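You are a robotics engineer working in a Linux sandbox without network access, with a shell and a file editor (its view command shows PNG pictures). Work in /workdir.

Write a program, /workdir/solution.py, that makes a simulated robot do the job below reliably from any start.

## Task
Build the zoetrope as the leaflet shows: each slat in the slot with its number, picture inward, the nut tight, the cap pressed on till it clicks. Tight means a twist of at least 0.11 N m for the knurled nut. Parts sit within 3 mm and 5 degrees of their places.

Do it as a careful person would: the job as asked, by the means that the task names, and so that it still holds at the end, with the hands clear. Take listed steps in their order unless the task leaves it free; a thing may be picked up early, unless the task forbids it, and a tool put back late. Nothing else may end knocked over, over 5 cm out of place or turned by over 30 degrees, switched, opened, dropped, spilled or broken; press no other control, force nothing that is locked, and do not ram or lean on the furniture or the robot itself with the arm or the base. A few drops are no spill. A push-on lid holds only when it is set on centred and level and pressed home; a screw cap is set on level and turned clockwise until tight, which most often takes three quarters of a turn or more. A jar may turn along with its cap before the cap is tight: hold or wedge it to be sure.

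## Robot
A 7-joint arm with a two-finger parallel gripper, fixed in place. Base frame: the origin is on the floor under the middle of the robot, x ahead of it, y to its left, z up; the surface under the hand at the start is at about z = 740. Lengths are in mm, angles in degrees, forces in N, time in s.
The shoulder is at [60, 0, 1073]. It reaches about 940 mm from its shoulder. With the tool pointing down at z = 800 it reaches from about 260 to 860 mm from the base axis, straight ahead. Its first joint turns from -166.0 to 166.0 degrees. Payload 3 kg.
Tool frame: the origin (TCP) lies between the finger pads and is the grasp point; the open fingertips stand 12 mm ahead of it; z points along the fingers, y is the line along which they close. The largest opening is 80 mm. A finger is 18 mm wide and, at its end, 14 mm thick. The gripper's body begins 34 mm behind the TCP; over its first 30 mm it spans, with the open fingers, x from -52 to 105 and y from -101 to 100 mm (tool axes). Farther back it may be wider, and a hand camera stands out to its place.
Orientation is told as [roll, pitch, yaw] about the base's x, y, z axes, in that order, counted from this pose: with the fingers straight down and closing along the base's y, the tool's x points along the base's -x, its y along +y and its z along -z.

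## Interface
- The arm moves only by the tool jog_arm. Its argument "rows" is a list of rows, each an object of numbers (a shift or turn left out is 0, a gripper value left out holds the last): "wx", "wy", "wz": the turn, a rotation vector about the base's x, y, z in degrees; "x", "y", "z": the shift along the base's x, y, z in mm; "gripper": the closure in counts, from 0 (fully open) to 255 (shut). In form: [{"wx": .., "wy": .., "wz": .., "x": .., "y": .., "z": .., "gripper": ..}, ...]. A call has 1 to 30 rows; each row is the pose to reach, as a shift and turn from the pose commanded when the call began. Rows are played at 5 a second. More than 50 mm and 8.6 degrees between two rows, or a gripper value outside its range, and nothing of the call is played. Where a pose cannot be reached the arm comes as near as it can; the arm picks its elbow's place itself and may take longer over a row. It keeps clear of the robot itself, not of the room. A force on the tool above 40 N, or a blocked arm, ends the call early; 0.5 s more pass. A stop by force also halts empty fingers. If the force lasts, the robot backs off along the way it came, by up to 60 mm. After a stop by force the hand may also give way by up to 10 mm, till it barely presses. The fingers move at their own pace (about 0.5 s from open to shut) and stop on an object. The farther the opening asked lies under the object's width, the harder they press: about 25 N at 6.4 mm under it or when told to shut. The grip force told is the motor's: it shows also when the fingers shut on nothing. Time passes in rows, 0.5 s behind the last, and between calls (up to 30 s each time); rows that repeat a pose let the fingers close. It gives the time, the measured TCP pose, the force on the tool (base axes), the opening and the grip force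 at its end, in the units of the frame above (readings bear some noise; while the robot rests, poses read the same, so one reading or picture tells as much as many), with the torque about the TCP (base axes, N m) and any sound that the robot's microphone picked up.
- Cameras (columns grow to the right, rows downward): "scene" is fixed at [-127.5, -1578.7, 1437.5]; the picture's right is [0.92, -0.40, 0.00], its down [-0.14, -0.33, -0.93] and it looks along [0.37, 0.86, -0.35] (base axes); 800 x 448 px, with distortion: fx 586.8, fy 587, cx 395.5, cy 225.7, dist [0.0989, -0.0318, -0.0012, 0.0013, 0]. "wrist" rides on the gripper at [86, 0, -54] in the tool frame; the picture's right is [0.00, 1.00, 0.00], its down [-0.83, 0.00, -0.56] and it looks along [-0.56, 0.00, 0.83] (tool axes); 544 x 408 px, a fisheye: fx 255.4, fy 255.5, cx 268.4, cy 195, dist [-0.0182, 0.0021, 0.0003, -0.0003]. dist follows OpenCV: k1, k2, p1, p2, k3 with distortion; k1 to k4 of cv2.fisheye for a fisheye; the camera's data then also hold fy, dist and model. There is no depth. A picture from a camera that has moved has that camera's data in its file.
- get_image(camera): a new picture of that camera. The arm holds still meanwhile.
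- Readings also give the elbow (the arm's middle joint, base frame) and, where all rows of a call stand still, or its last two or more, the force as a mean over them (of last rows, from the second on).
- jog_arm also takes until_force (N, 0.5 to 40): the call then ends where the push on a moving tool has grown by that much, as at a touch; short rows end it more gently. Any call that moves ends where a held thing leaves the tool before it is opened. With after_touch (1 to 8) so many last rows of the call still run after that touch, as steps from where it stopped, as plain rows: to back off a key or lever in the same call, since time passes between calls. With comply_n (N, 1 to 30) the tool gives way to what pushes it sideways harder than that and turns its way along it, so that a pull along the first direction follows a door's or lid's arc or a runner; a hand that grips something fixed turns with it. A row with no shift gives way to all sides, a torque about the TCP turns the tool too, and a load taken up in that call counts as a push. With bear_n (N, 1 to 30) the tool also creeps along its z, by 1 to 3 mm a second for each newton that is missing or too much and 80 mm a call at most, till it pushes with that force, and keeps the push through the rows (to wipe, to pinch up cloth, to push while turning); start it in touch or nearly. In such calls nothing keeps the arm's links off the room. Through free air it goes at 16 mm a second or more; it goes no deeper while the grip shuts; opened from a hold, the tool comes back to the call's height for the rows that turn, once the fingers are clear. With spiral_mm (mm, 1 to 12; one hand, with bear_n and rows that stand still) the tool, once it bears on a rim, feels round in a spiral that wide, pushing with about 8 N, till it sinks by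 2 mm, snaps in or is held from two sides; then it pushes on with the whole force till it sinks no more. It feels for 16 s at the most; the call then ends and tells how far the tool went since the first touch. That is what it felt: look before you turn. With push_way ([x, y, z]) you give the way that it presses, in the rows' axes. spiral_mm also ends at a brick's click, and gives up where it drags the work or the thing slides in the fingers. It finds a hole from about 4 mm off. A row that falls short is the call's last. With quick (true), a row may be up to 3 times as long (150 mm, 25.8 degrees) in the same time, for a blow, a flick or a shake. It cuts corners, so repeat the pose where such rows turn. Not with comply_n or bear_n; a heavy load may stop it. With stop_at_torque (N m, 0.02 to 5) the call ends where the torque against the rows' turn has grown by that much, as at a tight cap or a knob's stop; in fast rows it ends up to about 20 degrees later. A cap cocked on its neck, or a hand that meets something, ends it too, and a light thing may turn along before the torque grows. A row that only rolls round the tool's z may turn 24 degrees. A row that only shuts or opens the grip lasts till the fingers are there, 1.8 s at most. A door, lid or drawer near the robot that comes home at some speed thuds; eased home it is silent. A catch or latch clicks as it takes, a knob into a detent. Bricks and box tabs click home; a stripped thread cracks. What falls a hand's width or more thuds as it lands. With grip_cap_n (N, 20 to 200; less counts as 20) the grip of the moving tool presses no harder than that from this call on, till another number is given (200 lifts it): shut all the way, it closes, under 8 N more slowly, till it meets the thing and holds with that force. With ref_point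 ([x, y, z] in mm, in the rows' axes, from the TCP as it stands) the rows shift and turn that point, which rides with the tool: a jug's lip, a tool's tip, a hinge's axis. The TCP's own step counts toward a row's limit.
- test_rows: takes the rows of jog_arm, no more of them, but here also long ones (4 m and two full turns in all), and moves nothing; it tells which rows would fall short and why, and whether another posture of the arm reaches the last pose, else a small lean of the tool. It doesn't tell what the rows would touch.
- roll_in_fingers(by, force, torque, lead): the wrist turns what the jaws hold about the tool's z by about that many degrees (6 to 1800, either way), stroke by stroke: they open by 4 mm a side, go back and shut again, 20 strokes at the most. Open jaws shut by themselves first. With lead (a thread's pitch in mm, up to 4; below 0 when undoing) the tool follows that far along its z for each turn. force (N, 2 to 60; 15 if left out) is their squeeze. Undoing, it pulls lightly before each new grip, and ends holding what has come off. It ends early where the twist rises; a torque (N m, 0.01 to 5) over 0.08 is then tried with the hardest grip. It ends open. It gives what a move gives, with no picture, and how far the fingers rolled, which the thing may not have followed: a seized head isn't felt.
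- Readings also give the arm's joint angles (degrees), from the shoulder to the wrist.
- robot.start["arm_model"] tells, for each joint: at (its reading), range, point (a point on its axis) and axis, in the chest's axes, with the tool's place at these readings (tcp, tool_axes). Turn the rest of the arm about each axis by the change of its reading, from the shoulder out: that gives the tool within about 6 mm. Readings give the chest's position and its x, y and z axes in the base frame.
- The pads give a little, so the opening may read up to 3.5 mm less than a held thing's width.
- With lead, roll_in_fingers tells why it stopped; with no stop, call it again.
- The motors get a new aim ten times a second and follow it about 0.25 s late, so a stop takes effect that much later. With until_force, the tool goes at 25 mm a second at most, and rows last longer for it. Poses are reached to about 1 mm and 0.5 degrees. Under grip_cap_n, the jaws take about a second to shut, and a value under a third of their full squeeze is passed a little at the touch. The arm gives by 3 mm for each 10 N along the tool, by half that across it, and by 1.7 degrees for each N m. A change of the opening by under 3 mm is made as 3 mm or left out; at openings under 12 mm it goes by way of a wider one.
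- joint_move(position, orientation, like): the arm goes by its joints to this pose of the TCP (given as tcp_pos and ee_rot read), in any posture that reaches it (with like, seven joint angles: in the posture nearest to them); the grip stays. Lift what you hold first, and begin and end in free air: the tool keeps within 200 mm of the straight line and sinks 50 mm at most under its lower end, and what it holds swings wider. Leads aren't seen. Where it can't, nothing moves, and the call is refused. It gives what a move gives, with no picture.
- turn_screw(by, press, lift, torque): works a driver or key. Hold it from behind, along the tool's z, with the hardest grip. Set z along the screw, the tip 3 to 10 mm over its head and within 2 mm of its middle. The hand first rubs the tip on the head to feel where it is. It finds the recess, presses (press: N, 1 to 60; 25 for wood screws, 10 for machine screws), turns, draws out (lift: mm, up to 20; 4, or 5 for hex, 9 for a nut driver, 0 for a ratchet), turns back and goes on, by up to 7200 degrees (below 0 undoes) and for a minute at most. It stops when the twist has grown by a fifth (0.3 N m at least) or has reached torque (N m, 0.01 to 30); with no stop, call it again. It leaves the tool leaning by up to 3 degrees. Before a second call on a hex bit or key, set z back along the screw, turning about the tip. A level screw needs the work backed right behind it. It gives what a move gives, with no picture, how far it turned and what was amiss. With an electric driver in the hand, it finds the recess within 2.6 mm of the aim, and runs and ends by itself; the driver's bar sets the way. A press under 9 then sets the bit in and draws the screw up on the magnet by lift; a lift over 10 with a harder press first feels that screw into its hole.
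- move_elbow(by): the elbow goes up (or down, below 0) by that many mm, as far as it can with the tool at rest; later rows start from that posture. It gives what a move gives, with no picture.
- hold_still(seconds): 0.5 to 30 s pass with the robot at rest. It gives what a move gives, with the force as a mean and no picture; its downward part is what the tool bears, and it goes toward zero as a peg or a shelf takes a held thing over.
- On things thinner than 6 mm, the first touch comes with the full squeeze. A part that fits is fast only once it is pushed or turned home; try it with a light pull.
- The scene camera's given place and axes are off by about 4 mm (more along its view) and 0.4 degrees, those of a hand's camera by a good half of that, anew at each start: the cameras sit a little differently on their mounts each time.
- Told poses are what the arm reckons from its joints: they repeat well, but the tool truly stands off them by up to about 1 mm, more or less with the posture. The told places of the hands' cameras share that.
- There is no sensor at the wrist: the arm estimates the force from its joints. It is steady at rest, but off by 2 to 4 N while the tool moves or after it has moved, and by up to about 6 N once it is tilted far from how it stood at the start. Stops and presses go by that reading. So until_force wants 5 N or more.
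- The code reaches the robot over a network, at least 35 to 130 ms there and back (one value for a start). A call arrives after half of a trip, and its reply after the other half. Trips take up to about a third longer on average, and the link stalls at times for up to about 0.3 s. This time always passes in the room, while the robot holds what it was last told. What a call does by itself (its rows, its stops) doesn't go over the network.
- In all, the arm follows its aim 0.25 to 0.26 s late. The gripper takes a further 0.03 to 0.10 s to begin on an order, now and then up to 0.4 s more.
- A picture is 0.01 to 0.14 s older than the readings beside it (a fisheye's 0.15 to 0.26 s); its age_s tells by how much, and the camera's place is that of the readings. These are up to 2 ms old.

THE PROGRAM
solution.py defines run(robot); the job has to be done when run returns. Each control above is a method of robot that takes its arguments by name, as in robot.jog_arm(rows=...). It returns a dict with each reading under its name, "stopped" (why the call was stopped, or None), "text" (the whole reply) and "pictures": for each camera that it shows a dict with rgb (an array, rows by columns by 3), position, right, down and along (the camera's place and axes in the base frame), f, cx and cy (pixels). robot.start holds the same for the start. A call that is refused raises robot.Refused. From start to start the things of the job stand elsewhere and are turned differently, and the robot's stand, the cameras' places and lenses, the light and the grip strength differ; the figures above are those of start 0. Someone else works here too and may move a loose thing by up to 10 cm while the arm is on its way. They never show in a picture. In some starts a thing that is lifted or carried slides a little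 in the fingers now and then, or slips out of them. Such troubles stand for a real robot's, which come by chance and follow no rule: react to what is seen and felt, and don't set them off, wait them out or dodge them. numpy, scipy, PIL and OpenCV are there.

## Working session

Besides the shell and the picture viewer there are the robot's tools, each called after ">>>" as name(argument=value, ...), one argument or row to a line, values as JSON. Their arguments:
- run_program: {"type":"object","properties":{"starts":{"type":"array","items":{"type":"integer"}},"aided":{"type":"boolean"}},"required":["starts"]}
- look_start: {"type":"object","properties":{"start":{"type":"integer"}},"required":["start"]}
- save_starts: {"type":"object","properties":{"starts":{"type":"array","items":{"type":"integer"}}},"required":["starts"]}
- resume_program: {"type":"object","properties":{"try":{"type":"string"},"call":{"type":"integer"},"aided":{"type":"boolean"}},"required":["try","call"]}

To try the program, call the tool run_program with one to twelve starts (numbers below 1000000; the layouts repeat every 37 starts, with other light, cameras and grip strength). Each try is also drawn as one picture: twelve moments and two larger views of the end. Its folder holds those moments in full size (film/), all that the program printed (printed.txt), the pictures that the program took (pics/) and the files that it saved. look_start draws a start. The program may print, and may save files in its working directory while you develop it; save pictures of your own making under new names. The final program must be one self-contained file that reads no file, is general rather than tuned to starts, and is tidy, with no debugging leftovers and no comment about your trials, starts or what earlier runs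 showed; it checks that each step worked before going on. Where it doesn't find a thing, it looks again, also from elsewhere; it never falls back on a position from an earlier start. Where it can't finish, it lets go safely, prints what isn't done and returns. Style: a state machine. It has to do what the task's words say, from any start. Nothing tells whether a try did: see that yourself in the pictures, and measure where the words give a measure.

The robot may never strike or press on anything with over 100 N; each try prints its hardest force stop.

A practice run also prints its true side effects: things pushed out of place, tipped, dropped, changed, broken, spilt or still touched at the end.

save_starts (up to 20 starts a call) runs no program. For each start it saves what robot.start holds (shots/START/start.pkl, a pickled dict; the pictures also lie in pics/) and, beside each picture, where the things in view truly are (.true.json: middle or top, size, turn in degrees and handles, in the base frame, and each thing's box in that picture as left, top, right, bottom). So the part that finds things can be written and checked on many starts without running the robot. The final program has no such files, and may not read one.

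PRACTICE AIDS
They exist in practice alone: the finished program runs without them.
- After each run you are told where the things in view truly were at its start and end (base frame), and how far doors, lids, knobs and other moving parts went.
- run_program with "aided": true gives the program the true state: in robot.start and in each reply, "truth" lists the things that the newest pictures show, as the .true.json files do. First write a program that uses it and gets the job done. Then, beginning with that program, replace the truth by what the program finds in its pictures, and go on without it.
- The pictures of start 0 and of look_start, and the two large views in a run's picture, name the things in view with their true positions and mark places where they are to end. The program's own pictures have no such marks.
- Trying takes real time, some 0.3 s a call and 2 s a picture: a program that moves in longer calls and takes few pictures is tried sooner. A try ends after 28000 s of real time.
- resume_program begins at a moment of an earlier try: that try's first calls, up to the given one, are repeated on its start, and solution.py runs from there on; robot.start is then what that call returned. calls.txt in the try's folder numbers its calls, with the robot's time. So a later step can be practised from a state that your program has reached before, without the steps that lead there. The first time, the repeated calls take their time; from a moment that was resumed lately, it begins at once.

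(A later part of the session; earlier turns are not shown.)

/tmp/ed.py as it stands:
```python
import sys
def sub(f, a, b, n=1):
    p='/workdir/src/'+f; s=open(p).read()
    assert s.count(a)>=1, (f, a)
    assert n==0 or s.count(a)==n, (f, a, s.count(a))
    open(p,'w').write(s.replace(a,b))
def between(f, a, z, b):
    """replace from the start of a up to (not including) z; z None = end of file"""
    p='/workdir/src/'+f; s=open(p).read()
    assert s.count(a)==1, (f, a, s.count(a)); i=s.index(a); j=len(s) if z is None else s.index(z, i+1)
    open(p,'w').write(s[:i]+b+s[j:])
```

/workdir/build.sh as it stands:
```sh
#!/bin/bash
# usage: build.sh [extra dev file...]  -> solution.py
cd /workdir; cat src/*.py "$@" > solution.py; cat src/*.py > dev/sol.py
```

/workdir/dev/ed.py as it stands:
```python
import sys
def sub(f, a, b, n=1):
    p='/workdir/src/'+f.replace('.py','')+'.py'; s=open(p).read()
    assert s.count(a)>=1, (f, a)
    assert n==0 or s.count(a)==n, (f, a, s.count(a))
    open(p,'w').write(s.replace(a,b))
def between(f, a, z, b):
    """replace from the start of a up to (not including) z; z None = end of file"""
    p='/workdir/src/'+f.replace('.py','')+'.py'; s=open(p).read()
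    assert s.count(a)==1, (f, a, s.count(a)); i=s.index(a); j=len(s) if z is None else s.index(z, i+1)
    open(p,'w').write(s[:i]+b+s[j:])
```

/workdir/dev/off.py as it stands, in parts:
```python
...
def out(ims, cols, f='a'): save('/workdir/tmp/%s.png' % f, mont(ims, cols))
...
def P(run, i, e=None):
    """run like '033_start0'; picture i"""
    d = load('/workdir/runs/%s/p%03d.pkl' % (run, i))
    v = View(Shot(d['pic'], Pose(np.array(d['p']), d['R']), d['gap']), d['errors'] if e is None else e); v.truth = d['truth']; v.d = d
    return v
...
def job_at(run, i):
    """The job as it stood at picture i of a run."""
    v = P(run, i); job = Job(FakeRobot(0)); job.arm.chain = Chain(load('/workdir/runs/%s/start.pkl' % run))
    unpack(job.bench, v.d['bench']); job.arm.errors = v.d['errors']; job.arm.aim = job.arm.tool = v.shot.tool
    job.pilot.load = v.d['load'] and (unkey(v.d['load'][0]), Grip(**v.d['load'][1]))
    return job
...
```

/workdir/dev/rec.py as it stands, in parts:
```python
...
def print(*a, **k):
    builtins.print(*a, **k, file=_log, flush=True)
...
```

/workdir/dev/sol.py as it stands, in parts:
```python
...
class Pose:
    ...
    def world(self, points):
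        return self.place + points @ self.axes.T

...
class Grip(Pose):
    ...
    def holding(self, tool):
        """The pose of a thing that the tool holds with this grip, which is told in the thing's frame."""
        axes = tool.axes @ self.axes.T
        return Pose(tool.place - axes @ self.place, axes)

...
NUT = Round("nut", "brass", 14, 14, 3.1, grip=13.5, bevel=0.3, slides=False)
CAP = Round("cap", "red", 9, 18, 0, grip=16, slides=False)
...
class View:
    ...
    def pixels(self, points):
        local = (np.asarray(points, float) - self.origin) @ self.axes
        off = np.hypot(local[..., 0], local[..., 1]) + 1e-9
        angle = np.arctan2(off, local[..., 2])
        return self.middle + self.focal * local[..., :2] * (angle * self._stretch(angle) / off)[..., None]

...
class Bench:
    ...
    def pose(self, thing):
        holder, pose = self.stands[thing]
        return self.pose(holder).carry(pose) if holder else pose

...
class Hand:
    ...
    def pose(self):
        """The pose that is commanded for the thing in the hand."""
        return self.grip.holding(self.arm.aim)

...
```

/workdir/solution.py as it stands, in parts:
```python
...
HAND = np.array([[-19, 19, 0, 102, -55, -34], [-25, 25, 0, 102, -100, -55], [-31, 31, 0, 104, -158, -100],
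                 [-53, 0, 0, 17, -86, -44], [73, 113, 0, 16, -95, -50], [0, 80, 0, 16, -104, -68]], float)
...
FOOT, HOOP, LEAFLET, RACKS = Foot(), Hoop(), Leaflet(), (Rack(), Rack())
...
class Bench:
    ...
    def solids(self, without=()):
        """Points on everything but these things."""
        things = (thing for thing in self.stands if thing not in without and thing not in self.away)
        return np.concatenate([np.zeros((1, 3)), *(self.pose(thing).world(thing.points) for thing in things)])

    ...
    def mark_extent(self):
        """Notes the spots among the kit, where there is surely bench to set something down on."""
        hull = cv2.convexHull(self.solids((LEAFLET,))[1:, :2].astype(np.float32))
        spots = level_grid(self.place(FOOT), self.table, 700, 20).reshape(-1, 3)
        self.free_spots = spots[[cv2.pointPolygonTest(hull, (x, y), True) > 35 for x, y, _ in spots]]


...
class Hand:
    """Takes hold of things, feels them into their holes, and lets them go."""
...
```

View /workdir/tmp/a.png

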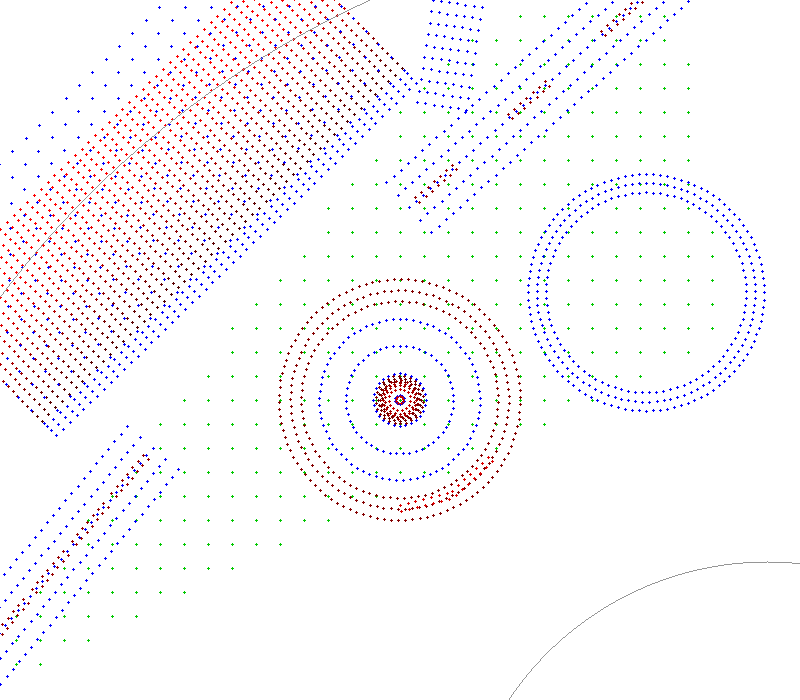

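```bash
cd /workdir/dev; python3 - <<'E'
from ed import *
sub('70_bench', 'self.solids((LEAFLET,))[1:, :2].astype(np.float32))', 'self.solids()[1:, :2].astype(np.float32))')
E
cat >> rec.py <<'E'
_tw = Hand.twists
def tw(self, step, steps):
    seen = []
    for t in _tw(self, step, steps):
        seen.append(round(t, 2)); print('   twist', seen, 'grip', self.arm.reply['grasp_force']); yield t
Hand.twists = tw
E
cat > lg.sh <<'E'
#!/bin/bash
# short view of a run's logs
for d in /workdir/runs/$1_start${2:-*}; do echo "== $(basename $d)"; grep -v '^FETCH\|^SEAT_SLAT\|^THREAD\|^TIGHTEN\|^PRESS\|^SURVEY\|^STRAIGHTEN\|slow \|heard: snap\|rose to the torque\|sink 1[78]\.. of 24\|sink [678]\.. of 12\|^RECOVER\|^SEAT_HOOP\|^INSPECT\|   grip \|twist\|HAND\|leans' $d/log.txt | sed 's/; the commanded pose is now the measured one//' | uniq | cut -c1-${3:-170}; grep leans $d/log.txt | tail -1; done
E
cd ..; ./build.sh dev/rec.py; python3 -c "import ast;ast.parse(open('solution.py').read())"
```

```text
(no output)
```

>>> run_program(
  starts=[100,101,102,103,104,105,106,107,108,109,110,111],
  aided=true,
)

```text
start 100: the program ran to its end; ended at 2538 s after 1314 calls; force stops 0; side effects: none; picture: runs/044_start100/film.png
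truly, at the start (base frame, mm): iron foot middle [388.0, 279.0, 809.0], turned -177.0 degrees; wooden column middle [79.0, 555.0, 758.0], turned -131.0 degrees; thrust bearing middle [-5.0, 532.0, 745.0], turned -145.0 degrees; slotted drum disk middle [187.0, 428.0, 757.0], turned 35.0 degrees; nylon collar middle [648.0, 153.0, 744.0], turned 33.0 degrees; picture slat middle [679.0, 231.0, 794.0], turned -39.0 degrees; picture slat middle [246.0, 639.0, 794.0], turned -47.0 degrees; picture slat middle [760.0, 165.0, 794.0], turned -39.0 degrees; picture slat middle [316.0, 563.0, 794.0], turned -47.0 degrees; picture slat middle [387.0, 487.0, 794.0], turned -47.0 degrees; picture slat middle [840.0, 99.0, 794.0], turned -39.0 degrees; picture slat middle [210.0, 678.0, 794.0], turned -47.0 degrees; picture slat middle [720.0, 198.0, 794.0], turned -39.0 degrees; picture slat middle [351.0, 525.0, 794.0], turned -47.0 degrees; picture slat middle [800.0, 132.0, 794.0], turned -39.0 degrees; picture slat middle [281.0, 601.0, 794.0], turned -47.0 degrees
truly, at the end (base frame, mm): iron foot middle [387.0, 279.0, 809.0], turned -178.0 degrees; slotted drum disk middle [388.0, 279.0, 825.0], turned 30.0 degrees; nylon collar middle [387.0, 279.0, 846.0], turned 63.0 degrees; picture slat middle [679.0, 231.0, 794.0], turned -39.0 degrees; picture slat middle [246.0, 639.0, 794.0], turned -47.0 degrees; picture slat middle [760.0, 165.0, 794.0], turned -39.0 degrees; picture slat middle [316.0, 563.0, 794.0], turned -47.0 degrees; picture slat middle [387.0, 487.0, 794.0], turned -47.0 degrees; picture slat middle [840.0, 99.0, 794.0], turned -39.0 degrees; picture slat middle [210.0, 678.0, 794.0], turned -47.0 degrees; picture slat middle [720.0, 198.0,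 794.0], turned -39.0 degrees; picture slat middle [351.0, 525.0, 794.0], turned -47.0 degrees; picture slat middle [800.0, 132.0, 794.0], turned -39.0 degrees; picture slat middle [281.0, 601.0, 794.0], turned -47.0 degrees; picture slat middle [639.0, 264.0, 794.0], turned -39.0 degrees; rim hoop middle [514.0, 70.0, 747.0], turned -131.0 degrees

start 101: the program ran to its end; ended at 1183 s after 726 calls; force stops 0; side effects: none; picture: runs/044_start101/film.png
truly, at the start (base frame, mm): iron foot middle [334.0, 355.0, 809.0], turned -147.0 degrees; wooden column middle [20.0, 637.0, 758.0], turned -109.0 degrees; thrust bearing middle [387.0, 791.0, 745.0], turned -50.0 degrees; slotted drum disk middle [215.0, 524.0, 757.0], turned -48.0 degrees; picture slat middle [588.0, 320.0, 794.0], turned -40.0 degrees; picture slat middle [211.0, 742.0, 794.0], turned -45.0 degrees; picture slat middle [668.0, 253.0, 794.0], turned -40.0 degrees; picture slat middle [285.0, 669.0, 794.0], turned -45.0 degrees; picture slat middle [358.0, 595.0, 794.0], turned -45.0 degrees; picture slat middle [748.0, 186.0, 794.0], turned -40.0 degrees; picture slat middle [175.0, 779.0, 794.0], turned -45.0 degrees; picture slat middle [628.0, 286.0, 794.0], turned -40.0 degrees; picture slat middle [322.0, 632.0, 794.0], turned -45.0 degrees; picture slat middle [708.0, 219.0, 794.0], turned -40.0 degrees; picture slat middle [248.0, 705.0, 794.0], turned -45.0 degrees; picture slat middle [549.0, 353.0, 794.0], turned -40.0 degrees
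truly, at the end (base frame, mm): iron foot middle [334.0, 355.0, 809.0], turned -147.0 degrees; slotted drum disk middle [334.0, 355.0, 825.0], turned -45.0 degrees; nylon collar middle [334.0, 355.0, 846.0], turned -18.0 degrees; picture slat middle [396.0, 417.0, 862.0], turned -45.0 degrees; picture slat middle [419.0, 377.0, 862.0], turned -75.0 degrees; picture slat middle [357.0, 270.0, 862.0], turned -165.0 degrees; picture slat middle [311.0, 270.0, 862.0], turned 165.0 degrees; picture slat middle [272.0, 293.0, 862.0], turned 135.0 degrees; picture slat middle [249.0, 333.0, 862.0], turned 105.0 degrees; picture slat middle [249.0, 378.0, 862.0], turned 75.0 degrees; picture slat middle [272.0, 417.0, 862.0], turned 45.0 degrees; picture slat middle [311.0, 440.0, 862.0], turned 15.0 degrees; picture slat middle [357.0, 440.0, 862.0], turned -15.0 degrees; rim hoop middle [334.0, 355.0, 907.0], turned 50.0 degrees; knurled nut middle [334.0, 355.0, 860.0], turned -81.0 degrees; spindle cap middle [334.0, 355.0, 877.0], turned 21.0 degrees

start 102: the program ran to its end; ended at 650 s after 336 calls; force stops 0; side effects: none; picture: runs/044_start102/film.png
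truly, at the start (base frame, mm): iron foot middle [400.0, -101.0, 809.0], turned -98.0 degrees; wooden column middle [401.0, 309.0, 758.0], turned 88.0 degrees; thrust bearing middle [466.0, 378.0, 745.0], turned -17.0 degrees; slotted drum disk middle [383.0, 141.0, 757.0], turned -94.0 degrees; nylon collar middle [387.0, -473.0, 744.0], turned -149.0 degrees; picture slat middle [610.0, -274.0, 794.0], turned -93.0 degrees; picture slat middle [549.0, 299.0, 794.0], turned -84.0 degrees; picture slat middle [604.0, -378.0, 794.0], turned -93.0 degrees; picture slat middle [561.0, 195.0, 794.0], turned -84.0 degrees; picture slat middle [572.0, 92.0, 794.0], turned -84.0 degrees; picture slat middle [598.0, -482.0, 794.0], turned -93.0 degrees; picture slat middle [543.0, 350.0, 794.0], turned -84.0 degrees; picture slat middle [607.0, -326.0, 794.0], turned -93.0 degrees; picture slat middle [566.0, 144.0, 794.0], turned -84.0 degrees; picture slat middle [601.0, -430.0, 794.0], turned -93.0 degrees; picture slat middle [555.0, 247.0, 794.0], turned -84.0 degrees
truly, at the end (base frame, mm): iron foot middle [400.0, -100.0, 809.0], turned -99.0 degrees; slotted drum disk middle [400.0, -100.0, 825.0], turned 15.0 degrees; nylon collar middle [400.0, -101.0, 846.0], turned 91.0 degrees; picture slat middle [610.0, -274.0, 794.0], turned -93.0 degrees; picture slat middle [549.0, 299.0, 794.0], turned -84.0 degrees; picture slat middle [604.0, -378.0, 794.0], turned -93.0 degrees; picture slat middle [561.0, 195.0, 794.0], turned -84.0 degrees; picture slat middle [572.0, 92.0, 794.0], turned -84.0 degrees; picture slat middle [598.0, -482.0, 794.0], turned -93.0 degrees; picture slat middle [543.0, 350.0, 794.0], turned -84.0 degrees; picture slat middle [607.0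, -326.0, 794.0], turned -93.0 degrees; picture slat middle [566.0, 144.0, 794.0], turned -84.0 degrees; picture slat middle [601.0, -430.0, 794.0], turned -93.0 degrees; picture slat middle [555.0, 247.0, 794.0], turned -84.0 degrees; picture slat middle [613.0, -222.0, 794.0], turned -93.0 degrees; rim hoop middle [431.0, -306.0, 747.0], turned -95.0 degrees

start 103: the program ran to its end; ended at 1372 s after 856 calls; force stops 0; side effects: none; picture: runs/044_start103/film.png
truly, at the start (base frame, mm): iron foot middle [351.0, 417.0, 809.0], turned 51.0 degrees; wooden column middle [309.0, 832.0, 758.0], turned 145.0 degrees; thrust bearing middle [205.0, 375.0, 745.0], turned 126.0 degrees; slotted drum disk middle [196.0, 592.0, 757.0], turned 133.0 degrees; nylon collar middle [733.0, 51.0, 744.0], turned 51.0 degrees; picture slat middle [696.0, 365.0, 794.0], turned -51.0 degrees; picture slat middle [256.0, 755.0, 794.0], turned -47.0 degrees; picture slat middle [761.0, 284.0, 794.0], turned -51.0 degrees; picture slat middle [327.0, 679.0, 794.0], turned -47.0 degrees; picture slat middle [398.0, 604.0, 794.0], turned -47.0 degrees; picture slat middle [827.0, 204.0, 794.0], turned -51.0 degrees; picture slat middle [220.0, 793.0, 794.0], turned -47.0 degrees; picture slat middle [728.0, 325.0, 794.0], turned -51.0 degrees; picture slat middle [362.0, 641.0, 794.0], turned -47.0 degrees; picture slat middle [794.0, 244.0, 794.0], turned -51.0 degrees; picture slat middle [291.0, 717.0, 794.0], turned -47.0 degrees
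truly, at the end (base frame, mm): iron foot middle [352.0, 418.0, 809.0], turned 51.0 degrees; slotted drum disk middle [352.0, 418.0, 825.0], turned 135.0 degrees; nylon collar middle [352.0, 418.0, 846.0], turned 50.0 degrees; picture slat middle [696.0, 365.0, 794.0], turned -51.0 degrees; picture slat middle [256.0, 741.0, 794.0], turned -48.0 degrees; picture slat middle [761.0, 284.0, 794.0], turned -51.0 degrees; picture slat middle [326.0, 663.0, 794.0], turned -48.0 degrees; picture slat middle [394.0, 586.0, 794.0], turned -48.0 degrees; picture slat middle [827.0, 204.0, 794.0], turned -51.0 degrees; picture slat middle [221.0, 780.0, 794.0], turned -48.0 degrees; picture slat middle [728.0, 325.0, 794.0], turned -51.0 degrees; picture slat middle [361.0, 626.0, 794.0], turned -47.0 degrees; picture slat middle [794.0, 244.0, 794.0], turned -51.0 degrees; picture slat middle [291.0, 703.0, 794.0], turned -48.0 degrees; picture slat middle [663.0, 406.0, 794.0], turned -51.0 degrees; rim hoop middle [582.0, 130.0, 747.0], turned -127.0 degrees

start 104: the program ran to its end; ended at 605 s after 267 calls; force stops 0; side effects: none; picture: runs/044_start104/film.png
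truly, at the start (base frame, mm): iron foot middle [364.0, 269.0, 809.0], turned -33.0 degrees; wooden column middle [109.0, 574.0, 758.0], turned -135.0 degrees; thrust bearing middle [283.0, 739.0, 745.0], turned 165.0 degrees; slotted drum disk middle [190.0, 433.0, 757.0], turned -45.0 degrees; nylon collar middle [790.0, 335.0, 744.0], turned -109.0 degrees; picture slat middle [659.0, 244.0, 794.0], turned -49.0 degrees; picture slat middle [269.0, 595.0, 794.0], turned -46.0 degrees; picture slat middle [727.0, 166.0, 794.0], turned -49.0 degrees; picture slat middle [341.0, 520.0, 794.0], turned -46.0 degrees; picture slat middle [413.0, 445.0, 794.0], turned -46.0 degrees; picture slat middle [795.0, 87.0, 794.0], turned -49.0 degrees; picture slat middle [233.0, 633.0, 794.0], turned -46.0 degrees; picture slat middle [693.0, 205.0, 794.0], turned -49.0 degrees; picture slat middle [377.0, 483.0, 794.0], turned -46.0 degrees; picture slat middle [761.0, 126.0, 794.0], turned -49.0 degrees; picture slat middle [305.0, 558.0, 794.0], turned -46.0 degrees
truly, at the end (base frame, mm): iron foot middle [365.0, 269.0, 809.0], turned -33.0 degrees; slotted drum disk middle [365.0, 269.0, 825.0], turned -45.0 degrees; nylon collar middle [364.0, 269.0, 846.0], turned -109.0 degrees; picture slat middle [659.0, 244.0, 794.0], turned -49.0 degrees; picture slat middle [269.0, 595.0, 794.0], turned -46.0 degrees; picture slat middle [727.0, 166.0, 794.0], turned -49.0 degrees; picture slat middle [341.0, 520.0, 794.0], turned -46.0 degrees; picture slat middle [413.0, 445.0, 794.0], turned -46.0 degrees; picture slat middle [795.0, 87.0, 794.0], turned -49.0 degrees; picture slat middle [233.0, 633.0, 794.0], turned -46.0 degrees; picture slat middle [693.0, 205.0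, 794.0], turned -49.0 degrees; picture slat middle [377.0, 483.0, 794.0], turned -46.0 degrees; picture slat middle [761.0, 126.0, 794.0], turned -49.0 degrees; picture slat middle [305.0, 558.0, 794.0], turned -46.0 degrees; picture slat middle [625.0, 284.0, 794.0], turned -49.0 degrees; rim hoop middle [542.0, 86.0, 747.0], turned -23.0 degrees

start 105: the program ran to its end; ended at 1146 s after 699 calls; force stops 0; side effects: none; picture: runs/044_start105/film.png
truly, at the start (base frame, mm): iron foot middle [405.0, 267.0, 809.0], turned 23.0 degrees; wooden column middle [86.0, 539.0, 758.0], turned -79.0 degrees; thrust bearing middle [9.0, 550.0, 745.0], turned 37.0 degrees; slotted drum disk middle [190.0, 401.0, 757.0], turned -45.0 degrees; nylon collar middle [675.0, -35.0, 744.0], turned -55.0 degrees; picture slat middle [688.0, 241.0, 794.0], turned -51.0 degrees; picture slat middle [198.0, 628.0, 794.0], turned -33.0 degrees; picture slat middle [753.0, 160.0, 794.0], turned -51.0 degrees; picture slat middle [285.0, 570.0, 794.0], turned -33.0 degrees; picture slat middle [371.0, 513.0, 794.0], turned -33.0 degrees; picture slat middle [819.0, 80.0, 794.0], turned -51.0 degrees; picture slat middle [155.0, 656.0, 794.0], turned -33.0 degrees; picture slat middle [720.0, 201.0, 794.0], turned -51.0 degrees; picture slat middle [328.0, 542.0, 794.0], turned -33.0 degrees; picture slat middle [786.0, 120.0, 794.0], turned -51.0 degrees; picture slat middle [241.0, 599.0, 794.0], turned -33.0 degrees
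truly, at the end (base frame, mm): iron foot middle [404.0, 266.0, 809.0], turned 24.0 degrees; wooden column middle [404.0, 266.0, 780.0], turned -4.0 degrees; slotted drum disk middle [404.0, 266.0, 825.0], turned -46.0 degrees; nylon collar middle [404.0, 266.0, 846.0], turned -56.0 degrees; picture slat middle [468.0, 326.0, 862.0], turned -46.0 degrees; picture slat middle [490.0, 286.0, 862.0], turned -76.0 degrees; picture slat middle [488.0, 241.0, 862.0], turned -106.0 degrees; picture slat middle [465.0, 203.0, 862.0], turned -136.0 degrees; picture slat middle [425.0, 181.0, 862.0], turned -166.0 degrees; picture slat middle [380.0, 184.0, 862.0], turned 164.0 degrees; picture slat middle [341.0, 205.0, 862.0], turned 134.0 degrees; picture slat middle [319.0, 246.0, 862.0], turned 104.0 degrees; picture slat middle [320.0, 291.0, 862.0], turned 74.0 degrees; picture slat middle [344.0, 330.0, 862.0], turned 44.0 degrees; picture slat middle [383.0, 352.0, 862.0], turned 13.0 degrees; picture slat middle [429.0, 350.0, 862.0], turned -16.0 degrees

start 106: the program ran to its end; ended at 1206 s after 734 calls; force stops 0; side effects: none; picture: runs/044_start106/film.png
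truly, at the start (base frame, mm): iron foot middle [527.0, 321.0, 809.0], turned -19.0 degrees; wooden column middle [259.0, 705.0, 758.0], turned 174.0 degrees; slotted drum disk middle [326.0, 512.0, 757.0], turned 135.0 degrees; nylon collar middle [684.0, -57.0, 744.0], turned 149.0 degrees; picture slat middle [782.0, 246.0, 794.0], turned -49.0 degrees; picture slat middle [411.0, 645.0, 794.0], turned -47.0 degrees; picture slat middle [849.0, 167.0, 794.0], turned -49.0 degrees; picture slat middle [482.0, 569.0, 794.0], turned -47.0 degrees; picture slat middle [553.0, 492.0, 794.0], turned -47.0 degrees; picture slat middle [917.0, 88.0, 794.0], turned -49.0 degrees; picture slat middle [376.0, 683.0, 794.0], turned -47.0 degrees; picture slat middle [816.0, 207.0, 794.0], turned -49.0 degrees; picture slat middle [517.0, 531.0, 794.0], turned -47.0 degrees; picture slat middle [883.0, 128.0, 794.0], turned -49.0 degrees; picture slat middle [447.0, 607.0, 794.0], turned -47.0 degrees; picture slat middle [748.0, 286.0, 794.0], turned -49.0 degrees
truly, at the end (base frame, mm): iron foot middle [527.0, 320.0, 809.0], turned -19.0 degrees; slotted drum disk middle [527.0, 320.0, 825.0], turned 132.0 degrees; nylon collar middle [527.0, 320.0, 846.0], turned 147.0 degrees; picture slat middle [462.0, 261.0, 862.0], turned 132.0 degrees; picture slat middle [441.0, 302.0, 862.0], turned 102.0 degrees; picture slat middle [444.0, 347.0, 862.0], turned 72.0 degrees; picture slat middle [468.0, 385.0, 862.0], turned 42.0 degrees; picture slat middle [509.0, 406.0, 862.0], turned 12.0 degrees; picture slat middle [555.0, 403.0, 862.0], turned -18.0 degrees; picture slat middle [593.0, 378.0, 862.0], turned -48.0 degrees; picture slat middle [613.0, 338.0, 862.0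], turned -78.0 degrees; picture slat middle [611.0, 292.0, 862.0], turned -108.0 degrees; picture slat middle [586.0, 254.0, 862.0], turned -138.0 degrees; picture slat middle [500.0, 236.0, 862.0], turned 162.0 degrees; rim hoop middle [528.0, 319.0, 907.0], turned -108.0 degrees; knurled nut middle [527.0, 320.0, 859.0], turned -84.0 degrees

start 107: the program ran to its end; ended at 1305 s after 789 calls; force stops 0; side effects: none; picture: runs/044_start107/film.png
truly, at the start (base frame, mm): iron foot middle [359.0, 325.0, 809.0], turned 54.0 degrees; wooden column middle [12.0, 665.0, 758.0], turned 66.0 degrees; slotted drum disk middle [218.0, 504.0, 757.0], turned -36.0 degrees; picture slat middle [619.0, 365.0, 794.0], turned -49.0 degrees; picture slat middle [249.0, 707.0, 794.0], turned -44.0 degrees; picture slat middle [688.0, 287.0, 794.0], turned -49.0 degrees; picture slat middle [323.0, 634.0, 794.0], turned -44.0 degrees; picture slat middle [397.0, 561.0, 794.0], turned -44.0 degrees; picture slat middle [757.0, 209.0, 794.0], turned -49.0 degrees; picture slat middle [212.0, 743.0, 794.0], turned -44.0 degrees; picture slat middle [654.0, 326.0, 794.0], turned -49.0 degrees; picture slat middle [360.0, 597.0, 794.0], turned -44.0 degrees; picture slat middle [723.0, 248.0, 794.0], turned -49.0 degrees; picture slat middle [286.0, 670.0, 794.0], turned -44.0 degrees; picture slat middle [585.0, 404.0, 794.0], turned -49.0 degrees; rim hoop middle [532.0, 184.0, 747.0], turned -46.0 degrees
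truly, at the end (base frame, mm): iron foot middle [358.0, 325.0, 809.0], turned 53.0 degrees; slotted drum disk middle [358.0, 325.0, 825.0], turned -30.0 degrees; nylon collar middle [359.0, 325.0, 846.0], turned 133.0 degrees; picture slat middle [402.0, 402.0, 862.0], turned -30.0 degrees; picture slat middle [435.0, 370.0, 862.0], turned -60.0 degrees; picture slat middle [447.0, 326.0, 862.0], turned -90.0 degrees; picture slat middle [359.0, 237.0, 862.0], turned -180.0 degrees; picture slat middle [315.0, 249.0, 862.0], turned 150.0 degrees; picture slat middle [282.0, 281.0, 862.0], turned 121.0 degrees; picture slat middle [271.0, 325.0, 862.0], turned 90.0 degrees; picture slat middle [282.0, 369.0, 862.0], turned 60.0 degrees; picture slat middle [314.0, 401.0, 862.0], turned 30.0 degrees; picture slat middle [359.0, 413.0, 862.0], turned 0.0 degrees; rim hoop middle [358.0, 325.0, 907.0], turned 148.0 degrees; knurled nut middle [358.0, 325.0, 859.0], turned -33.0 degrees; spindle cap middle [358.0, 325.0, 877.0], turned 167.0 degrees

start 108: the program ran to its end; ended at 1194 s after 759 calls; force stops 0; side effects: none; picture: runs/044_start108/film.png
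truly, at the start (base frame, mm): iron foot middle [424.0, 433.0, 809.0], turned -99.0 degrees; wooden column middle [100.0, 624.0, 758.0], turned 134.0 degrees; thrust bearing middle [376.0, 654.0, 745.0], turned -134.0 degrees; slotted drum disk middle [197.0, 515.0, 757.0], turned -50.0 degrees; nylon collar middle [302.0, 327.0, 744.0], turned 85.0 degrees; picture slat middle [620.0, 314.0, 794.0], turned -43.0 degrees; picture slat middle [214.0, 727.0, 794.0], turned -45.0 degrees; picture slat middle [696.0, 244.0, 794.0], turned -43.0 degrees; picture slat middle [287.0, 653.0, 794.0], turned -45.0 degrees; picture slat middle [361.0, 580.0, 794.0], turned -45.0 degrees; picture slat middle [773.0, 173.0, 794.0], turned -43.0 degrees; picture slat middle [177.0, 764.0, 794.0], turned -45.0 degrees; picture slat middle [658.0, 279.0, 794.0], turned -43.0 degrees; picture slat middle [324.0, 617.0, 794.0], turned -45.0 degrees; picture slat middle [734.0, 209.0, 794.0], turned -43.0 degrees; picture slat middle [250.0, 690.0, 794.0], turned -45.0 degrees
truly, at the end (base frame, mm): iron foot middle [425.0, 434.0, 809.0], turned -98.0 degrees; slotted drum disk middle [425.0, 434.0, 825.0], turned -44.0 degrees; nylon collar middle [425.0, 434.0, 846.0], turned 101.0 degrees; picture slat middle [486.0, 497.0, 862.0], turned -44.0 degrees; picture slat middle [509.0, 459.0, 862.0], turned -74.0 degrees; picture slat middle [449.0, 350.0, 862.0], turned -164.0 degrees; picture slat middle [404.0, 349.0, 862.0], turned 166.0 degrees; picture slat middle [364.0, 371.0, 862.0], turned 136.0 degrees; picture slat middle [340.0, 410.0, 862.0], turned 106.0 degrees; picture slat middle [339.0, 456.0, 862.0], turned 76.0 degrees; picture slat middle [362.0, 496.0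, 862.0], turned 46.0 degrees; picture slat middle [401.0, 519.0, 862.0], turned 16.0 degrees; picture slat middle [446.0, 520.0, 862.0], turned -14.0 degrees; rim hoop middle [425.0, 435.0, 907.0], turned -141.0 degrees; knurled nut middle [425.0, 434.0, 859.0], turned -180.0 degrees; spindle cap middle [425.0, 434.0, 877.0], turned 158.0 degrees

start 109: the program ran to its end; ended at 1370 s after 839 calls; force stops 0; side effects: none; picture: runs/044_start109/film.png
truly, at the start (base frame, mm): iron foot middle [521.0, 319.0, 809.0], turned -162.0 degrees; wooden column middle [265.0, 725.0, 758.0], turned -136.0 degrees; slotted drum disk middle [319.0, 468.0, 757.0], turned -43.0 degrees; nylon collar middle [768.0, -96.0, 744.0], turned 5.0 degrees; picture slat middle [718.0, 337.0, 794.0], turned -43.0 degrees; picture slat middle [387.0, 677.0, 794.0], turned -55.0 degrees; picture slat middle [795.0, 266.0, 794.0], turned -43.0 degrees; picture slat middle [446.0, 591.0, 794.0], turned -55.0 degrees; picture slat middle [505.0, 506.0, 794.0], turned -55.0 degrees; picture slat middle [871.0, 196.0, 794.0], turned -43.0 degrees; picture slat middle [357.0, 720.0, 794.0], turned -55.0 degrees; picture slat middle [756.0, 301.0, 794.0], turned -43.0 degrees; picture slat middle [475.0, 548.0, 794.0], turned -55.0 degrees; picture slat middle [833.0, 231.0, 794.0], turned -43.0 degrees; picture slat middle [416.0, 634.0, 794.0], turned -55.0 degrees; picture slat middle [680.0, 372.0, 794.0], turned -43.0 degrees
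truly, at the end (base frame, mm): iron foot middle [521.0, 318.0, 809.0], turned -166.0 degrees; slotted drum disk middle [521.0, 318.0, 825.0], turned -47.0 degrees; nylon collar middle [521.0, 318.0, 846.0], turned -103.0 degrees; picture slat middle [586.0, 378.0, 862.0], turned -47.0 degrees; picture slat middle [606.0, 338.0, 862.0], turned -77.0 degrees; picture slat middle [605.0, 292.0, 862.0], turned -107.0 degrees; picture slat middle [495.0, 234.0, 862.0], turned 163.0 degrees; picture slat middle [456.0, 258.0, 862.0], turned 133.0 degrees; picture slat middle [435.0, 299.0, 862.0], turned 103.0 degrees; picture slat middle [437.0, 344.0, 862.0], turned 73.0 degrees; picture slat middle [461.0, 383.0, 862.0], turned 42.0 degrees; picture slat middle [502.0, 404.0, 862.0], turned 12.0 degrees; picture slat middle [547.0, 402.0, 862.0], turned -17.0 degrees; rim hoop middle [521.0, 318.0, 907.0], turned 39.0 degrees; knurled nut middle [521.0, 318.0, 859.0], turned -50.0 degrees; spindle cap middle [521.0, 318.0, 877.0], turned 144.0 degrees

start 110: the program ran to its end; ended at 1147 s after 710 calls; force stops 1, the hardest at 40 N; side effects: none; picture: runs/044_start110/film.png
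truly, at the start (base frame, mm): iron foot middle [289.0, -294.0, 809.0], turned -41.0 degrees; wooden column middle [668.0, -54.0, 758.0], turned -54.0 degrees; thrust bearing middle [681.0, -393.0, 745.0], turned 28.0 degrees; slotted drum disk middle [418.0, -95.0, 757.0], turned -134.0 degrees; nylon collar middle [251.0, -688.0, 744.0], turned -53.0 degrees; picture slat middle [268.0, -579.0, 794.0], turned -140.0 degrees; picture slat middle [594.0, -177.0, 794.0], turned -130.0 degrees; picture slat middle [189.0, -647.0, 794.0], turned -140.0 degrees; picture slat middle [528.0, -256.0, 794.0], turned -130.0 degrees; picture slat middle [461.0, -336.0, 794.0], turned -130.0 degrees; picture slat middle [628.0, -137.0, 794.0], turned -130.0 degrees; picture slat middle [228.0, -613.0, 794.0], turned -140.0 degrees; picture slat middle [494.0, -296.0, 794.0], turned -130.0 degrees; picture slat middle [149.0, -681.0, 794.0], turned -140.0 degrees; picture slat middle [561.0, -216.0, 794.0], turned -130.0 degrees; picture slat middle [307.0, -546.0, 794.0], turned -140.0 degrees
truly, at the end (base frame, mm): iron foot middle [288.0, -293.0, 809.0], turned -42.0 degrees; slotted drum disk middle [288.0, -293.0, 825.0], turned -34.0 degrees; nylon collar middle [288.0, -293.0, 846.0], turned 168.0 degrees; picture slat middle [337.0, -219.0, 862.0], turned -34.0 degrees; picture slat middle [367.0, -254.0, 862.0], turned -64.0 degrees; picture slat middle [376.0, -299.0, 862.0], turned -94.0 degrees; picture slat middle [361.0, -342.0, 862.0], turned -124.0 degrees; picture slat middle [327.0, -372.0, 862.0], turned -153.0 degrees; picture slat middle [282.0, -380.0, 862.0], turned 176.0 degrees; picture slat middle [201.0, -287.0, 862.0], turned 86.0 degrees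; picture slat middle [215.0, -244.0, 862.0], turned 56.0 degrees; picture slat middle [250.0, -213.0, 862.0], turned 27.0 degrees; picture slat middle [294.0, -205.0, 862.0], turned -4.0 degrees; rim hoop middle [289.0, -292.0, 907.0], turned -45.0 degrees; knurled nut middle [288.0, -293.0, 859.0], turned 27.0 degrees; spindle cap middle [288.0, -293.0, 877.0], turned -180.0 degrees

start 111: the program ran to its end; ended at 1509 s after 857 calls; force stops 0; side effects: none; picture: runs/044_start111/film.png
truly, at the start (base frame, mm): iron foot middle [463.0, 12.0, 809.0], turned 15.0 degrees; wooden column middle [498.0, 369.0, 758.0], turned -89.0 degrees; thrust bearing middle [677.0, 202.0, 745.0], turned 76.0 degrees; slotted drum disk middle [396.0, 229.0, 757.0], turned -88.0 degrees; nylon collar middle [635.0, -464.0, 744.0], turned -85.0 degrees; picture slat middle [554.0, -214.0, 794.0], turned -84.0 degrees; picture slat middle [565.0, 363.0, 794.0], turned -90.0 degrees; picture slat middle [564.0, -317.0, 794.0], turned -84.0 degrees; picture slat middle [565.0, 259.0, 794.0], turned -90.0 degrees; picture slat middle [565.0, 155.0, 794.0], turned -90.0 degrees; picture slat middle [575.0, -421.0, 794.0], turned -84.0 degrees; picture slat middle [565.0, 415.0, 794.0], turned -90.0 degrees; picture slat middle [559.0, -266.0, 794.0], turned -84.0 degrees; picture slat middle [565.0, 207.0, 794.0], turned -90.0 degrees; picture slat middle [570.0, -369.0, 794.0], turned -84.0 degrees; picture slat middle [565.0, 311.0, 794.0], turned -90.0 degrees
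truly, at the end (base frame, mm): iron foot middle [463.0, 12.0, 809.0], turned 15.0 degrees; slotted drum disk middle [463.0, 12.0, 825.0], turned -90.0 degrees; nylon collar middle [463.0, 12.0, 846.0], turned -144.0 degrees; picture slat middle [554.0, -214.0, 794.0], turned -84.0 degrees; picture slat middle [565.0, 363.0, 794.0], turned -90.0 degrees; picture slat middle [564.0, -317.0, 794.0], turned -84.0 degrees; picture slat middle [565.0, 259.0, 794.0], turned -90.0 degrees; picture slat middle [565.0, 155.0, 794.0], turned -90.0 degrees; picture slat middle [575.0, -421.0, 794.0], turned -84.0 degrees; picture slat middle [565.0, 415.0, 794.0], turned -90.0 degrees; picture slat middle [559.0, -266.0, 794.0], turned -84.0 degrees; picture slat middle [565.0, 207.0, 794.0], turned -90.0 degrees; picture slat middle [570.0, -369.0, 794.0], turned -84.0 degrees; picture slat middle [565.0, 311.0, 794.0], turned -90.0 degrees; picture slat middle [548.0, -162.0, 794.0], turned -84.0 degrees; rim hoop middle [384.0, -223.0, 747.0], turned -6.0 degrees
```

```bash
cd /workdir; for s in 100 102 103 104 111; do dev/lg.sh 044 $s 150 | head -24; tail -2 runs/044_start$s/log.txt | cut -c1-150; done; grep -h twist runs/044_*/log.txt | cut -c1-80 | awk '{print}' | tail -30
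```

```text
== 044_start100
   ! 181 jog_arm t=269 [637.4, -10.1, 906.7] 0.0 stopped in row 5: the held thing left the tool ['heard: thud'] 0.4 
  TROUBLE a move ended early: stopped in row 5: the held thing left the tool
SEARCH nut t=272 p=35 c=183
   sink -1.3 of 24.0 [388.  279.1 875.9] [0.1, -1.1, 1.8]
  TROUBLE the nut is not tight
  TROUBLE the nut is not where it was
SEARCH nut t=598 p=41 c=238
   hunt p45 0.00 -0.00 [388. 279. 859.] tilt 0
   hunt p49 0.19 0.12 0.00 -0.01 [473. 277. 845.] tilt 22
   hunt p56 0.51 0.27 0.21 0.14 0.11 0.00 -0.01 [427. 336. 808.] tilt 34
   hunt p60 0.36 0.34 0.33 0.24 [420. 331. 810.] tilt 47
  TROUBLE there is no place to look from
  TROUBLE the nut is not where it was
SEARCH nut t=714 p=60 c=303
   hunt p64 0.00 -0.00 [388. 279. 859.] tilt 0
   hunt p68 0.31 0.00 -0.00 [476. 272. 849.] tilt 23
   hunt p72 -0.05 -0.14 -0.17 -0.54 [459. 292. 848.] tilt 90
   hunt p79 0.42 0.25 0.18 0.07 0.03 0.00 -0.01 [423. 330. 808.] tilt 40
   hunt p83 0.32 0.30 0.29 0.28 [423. 330. 807.] tilt 37
  TROUBLE there is no place to look from
  TROUBLE the nut is not where it was
SEARCH nut t=855 p=83 c=382
   hunt p87 0.00 -0.00 [388. 279. 859.] tilt 0
Stopped, as the nut is not to be found. Not done: nut, cap, slat 1, slat 2, slat 3, slat 4, slat 5, slat 6, slat 7, slat 8, slat 9, slat 10, slat 11, 
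END calls 1314 done 4
== 044_start102
  TROUBLE the nut is not where it was
SEARCH nut t=446 p=38 c=209
   hunt p42 0.19 0.02 0.02 [449. -56. 814.] tilt 30
   hunt p46 0.20 0.18 0.18 [448. -57. 812.] tilt 18
   hunt p53 0.25 0.25 0.23 [ 401. -101.  858.] tilt 3
   hunt p57 0.22 0.10 0.09 0.09 [ 403. -100.  861.] tilt 21
   hunt p61 0.07 0.07 -0.16 -0.18 [ 402. -100.  858.] tilt 5
   hunt p68 0.28 0.27 0.25 0.25 [ 402. -100.  862.] tilt 15
   hunt p72 0.13 0.11 0.02 -0.02 [ 402. -100.  858.] tilt 9
   hunt p76 0.37 0.36 0.29 0.28 [449. -54. 812.] tilt 17
  TROUBLE the nut is not to be found
GIVE_UP nut t=644 p=76 c=334
Stopped, as the nut is not to be found. Not done: nut, cap, slat 1, slat 2, slat 3, slat 4, slat 5, slat 6, slat 7, slat 8, slat 9, slat 10, slat 11, 
END calls 336 done 4
Stopped, as the nut is not to be found. Not done: nut, cap, slat 1, slat 2, slat 3, slat 4, slat 5, slat 6, slat 7, slat 8, slat 9, slat 10, slat 11, 
END calls 336 done 4
== 044_start103
SHIFT_RACK column t=98 p=22 c=79
   sink 0.4 of 20.6 [351.6 418.1 850.7] [-0.5, -0.4, 1.7]
   sink 0.4 of 20.6 [352.4 418.1 850.7] [0.1, -0.7, 1.8]
   sink 1.5 of 20.6 [350.8 418.1 850.7] [-0.4, 0.6, 0.4]
   sink 0.4 of 20.6 [351.6 418.9 850.7] [-1.6, -2.2, 1.5]
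   ! 210 jog_arm t=320 [753.5, 180.3, 877.1] 0.0 stopped in row 4: the held thing left the tool [] 1.7 
  TROUBLE a move ended early: stopped in row 4: the held thing left the tool
SEARCH nut t=325 p=36 c=213
   sink -0.3 of 24.0 [351.7 418.1 875.7] [0.7, -1.3, 3.7]
   sink -0.4 of 24.0 [353.9 422.  875.7] [-0.4, -2.5, 3.0]
   sink -0.2 of 24.0 [352.3 419.2 875.7] [-1.0, -2.5, 2.1]
   sink -0.4 of 24.0 [351.  417.  875.7] [-0.1, -1.9, 2.4]
   sink -0.4 of 24.0 [350.5 418.7 875.7] [-0.2, -2.2, 0.4]
   sink -0.2 of 24.0 [352.8 417.4 875.7] [-1.7, -2.4, 2.1]
   sink -0.1 of 24.0 [353.  420.3 875.7] [-0.9, -0.5, 2.4]
   sink -0.5 of 24.0 [350.4 415.8 875.7] [-0.4, -1.8, 3.0]
  TROUBLE the nut does not go in
   sink -0.2 of 24.0 [351.7 418.  875.7] [-0.8, -0.2, 4.0]
   sink 0.1 of 24.0 [353.9 421.9 875.7] [0.5, -1.9, 4.3]
   sink 0.2 of 24.0 [352.3 419.1 875.7] [-1.1, -1.3, 1.3]
   sink -0.2 of 24.0 [351.  416.9 875.7] [0.0, -2.2, 2.2]
   sink 0.3 of 24.0 [350.5 418.6 875.7] [-0.8, -2.0, 1.8]
   sink 0.2 of 24.0 [352.8 417.3 875.7] [-0.2, -1.2, 2.6]
Stopped, as the nut does not go in. Not done: nut, cap, slat 1, slat 2, slat 3, slat 4, slat 5, slat 6, slat 7, slat 8, slat 9, slat 10, slat 11, slat
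END calls 856 done 4
== 044_start104
   ! 180 jog_arm t=264 [739.0, -49.7, 870.2] 0.0 stopped in row 4: the held thing left the tool [] 1.9 
  TROUBLE a move ended early: stopped in row 4: the held thing left the tool
SEARCH nut t=269 p=35 c=183
   sink -2.4 of 24.0 [363.9 268.4 876.6] [1.7, 1.4, -0.1]
   sink 10.9 of 24.0 [363.9 263.9 876.6] [2.0, 1.4, -0.7]
   ! 218 roll_in_fingers t=339 [364.3, 268.9, 876.1] 12.2 the grip shut on nothing [] -0.5 
  TROUBLE the nut is not tight
  TROUBLE the nut is not where it was
SEARCH nut t=532 p=41 c=238
   hunt p45 0.00 -0.00 [364. 268. 860.] tilt 0
SHIFT_RACK nut t=573 p=49 c=265
DRAG nut t=573 p=49 c=265
  TROUBLE there is no way to take hold of the nut
GIVE_UP nut t=573 p=49 c=265
Stopped, as there is no way to take hold of the nut. Not done: nut, cap, slat 1, slat 2, slat 3, slat 4, slat 5, slat 6, slat 7, slat 8, slat 9, slat 
END calls 267 done 4
Stopped, as there is no way to take hold of the nut. Not done: nut, cap, slat 1, slat 2, slat 3, slat 4, slat 5, slat 6, slat 7, slat 8, slat 9, slat 
END calls 267 done 4
== 044_start111
   ! 215 jog_arm t=465 [366.3, -538.1, 909.1] 0.0 stopped in row 5: the held thing left the tool ['heard: thud'] 0.3 
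  TROUBLE a move ended early: stopped in row 5: the held thing left the tool
SEARCH cap t=468 p=38 c=217
   sink -0.2 of 12.0 [462.6  11.8 876.5] [0.0, -0.7, 0.0]
   sink 1.1 of 12.0 [463.8   7.4 876.5] [-0.4, -0.4, 1.1]
   sink -0.2 of 12.0 [463.   10.5 876.5] [0.7, -0.7, -0.2]
   sink -0.5 of 12.0 [462.3  13.  876.5] [-2.1, -0.2, 7.1]
   sink -0.1 of 12.0 [463.9  12.1 876.5] [0.8, -0.4, 0.1]
   sink -0.4 of 12.0 [461.4  11.4 876.5] [-0.4, -0.8, -0.1]
   sink 0.1 of 12.0 [463.3   9.3 876.5] [0.0, -1.4, 0.5]
   sink -0.4 of 12.0 [462.   14.3 876.5] [-0.5, 0.1, 0.6]
  TROUBLE the cap does not go in
   sink 0.0 of 12.0 [462.6  11.8 876.5] [-0.5, 0.3, 0.7]
   sink 0.8 of 12.0 [463.8   7.4 876.5] [0.8, 0.0, 2.2]
   sink -0.1 of 12.0 [462.9  10.5 876.5] [0.5, 0.1, 0.0]
   sink -0.1 of 12.0 [462.3  13.  876.5] [0.0, 0.2, 1.1]
   sink -0.4 of 12.0 [463.9  12.1 876.5] [-1.3, -0.3, 0.7]
   sink -0.4 of 12.0 [461.3  11.5 876.5] [0.0, 0.2, 1.9]
   sink 0.3 of 12.0 [463.3   9.3 876.5] [-1.1, -0.2, 1.8]
   sink -0.2 of 12.0 [461.9  14.3 876.5] [0.3, -0.7, -0.5]
  TROUBLE the cap does not go in
SET_DOWN cap t=605 p=45 c=302
   sink -0.1 of 12.0 [462.5  11.9 876.5] [0.1, -0.8, 0.8]
Stopped, as the cap does not go in. Not done: cap, slat 1, slat 2, slat 3, slat 4, slat 5, slat 6, slat 7, slat 8, slat 9, slat 10, slat 11, slat 12, 
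END calls 857 done 5
   twist [np.float64(0.1)] grip 42.8
   twist [np.float64(0.1), np.float64(0.19)] grip 42.8
   twist [np.float64(0.1), np.float64(0.19), np.float64(0.34)] grip 43.1
   ! 190 roll_in_fingers t=430 [527.6, 320.4, 866.1] 40.6 the twist at the wrist
   twist [np.float64(0.2)] grip 40.8
   twist [np.float64(0.2), np.float64(0.2)] grip 41.5
   twist [np.float64(0.2), np.float64(0.2), np.float64(0.49)] grip 41.5
   ! 190 roll_in_fingers t=435 [358.6, 324.6, 864.0] 40.5 the twist at the wrist
   twist [np.float64(0.1)] grip 20.1
   twist [np.float64(0.1), np.float64(0.09)] grip 20.0
   twist [np.float64(0.1), np.float64(0.09), np.float64(0.01)] grip 20.3
   twist [np.float64(0.1), np.float64(0.09), np.float64(0.01), np.float64(0.24)]
   ! 204 roll_in_fingers t=445 [425.3, 433.5, 867.7] 43.2 the twist at the wrist
   twist [np.float64(0.17)] grip 42.4
   twist [np.float64(0.17), np.float64(0.4)] grip 42.3
   ! 314 roll_in_fingers t=629 [520.9, 317.9, 863.5] 40.6 the twist at the wrist
   twist [np.float64(0.22)] grip 33.0
   twist [np.float64(0.22), np.float64(0.02)] grip 33.4
   twist [np.float64(0.22), np.float64(0.02), np.float64(0.22)] grip 33.3
   twist [np.float64(0.22), np.float64(0.02), np.float64(0.22), np.float64(0.18)
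   twist [np.float64(0.22), np.float64(0.02), np.float64(0.22), np.float64(0.18)
   ! 210 roll_in_fingers t=465 [288.6, -293.0, 867.3] 40.6 the twist at the wris
   twist [np.float64(0.07)] grip 32.2
   twist [np.float64(0.07), np.float64(0.05)] grip 33.0
   twist [np.float64(0.07), np.float64(0.05), np.float64(-0.05)] grip 32.9
   twist [np.float64(0.07), np.float64(0.05), np.float64(-0.05), np.float64(0.27
   ! 190 roll_in_fingers t=433 [463.0, 12.3, 867.7] 40.6 the twist at the wrist 
   twist [np.float64(0.1)] grip 27.7
   twist [np.float64(0.1), np.float64(0.15)] grip 28.2
   twist [np.float64(0.1), np.float64(0.15), np.float64(0.24)] grip 28.1
```

```bash
cd /workdir/dev; cat > t21.py <<'E'
from off import *
def crop(v, p, half=45, s=4):
    c = v.pixels(np.array(p, float)).round().astype(int); im = np.pad(v.shot.picture['rgb'], ((half, half), (half, half), (0, 0)))
    c = np.clip(c, 0, [543, 407]); return cv2.resize(im[c[1]:c[1] + 2 * half, c[0]:c[0] + 2 * half], None, fx=s, fy=s, interpolation=cv2.INTER_CUBIC)
def truth(v, name): return [(t['centre'], t.get('tilt'), t.get('size')) for t in v.truth if name in t['name']]
if __name__ == '__main__':
    ims = []
    for run, name, thing, idx in (('044_start100', 'nut', NUT, (34, 35, 39, 40)), ('044_start103', 'nut', NUT, (35, 36, 40, 41)), ('044_start104', 'nut', NUT, (34, 35, 39, 40)), ('044_start111', 'cap', CAP, (37, 38, 42, 43))):
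        for i in idx:
            v = P(run, i); j = job_at(run, i); ld = j.pilot.load
            p = ld[1].holding(v.shot.tool).world(thing.middle) if ld else j.bench.pose(thing).world(thing.middle)
            t = truth(v, name); print(run, i, p, t)
            if t: p = t[0][0]
            ims.append(crop(v, p, s=3))
    out(ims, 4)
E
python3 t21.py
```

```text
044_start100 34 [638.07 -11.   745.95] []
044_start100 35 [637.6  -10.44 745.95] []
044_start100 39 [668.67 -40.09 745.94] []
044_start100 40 [388.21 278.65 897.05] []
044_start103 35 [753.34 180.53 745.74] []
044_start103 36 [753.54 180.29 745.74] []
044_start103 40 [728.69 219.41 745.74] []
044_start103 41 [723.92 216.5  745.74] []
044_start104 34 [737.69 -48.83 746.59] []
044_start104 35 [738.76 -49.14 746.59] []
044_start104 39 [702.14 -60.18 746.59] []
044_start104 40 [363.73 267.82 897.79] []
044_start111 37 [ 366.75 -538.77  748.49] []
044_start111 38 [ 366.33 -538.01  748.49] []
044_start111 42 [ 374.51 -485.85  748.49] []
044_start111 43 [463.    12.02 899.79] []
```

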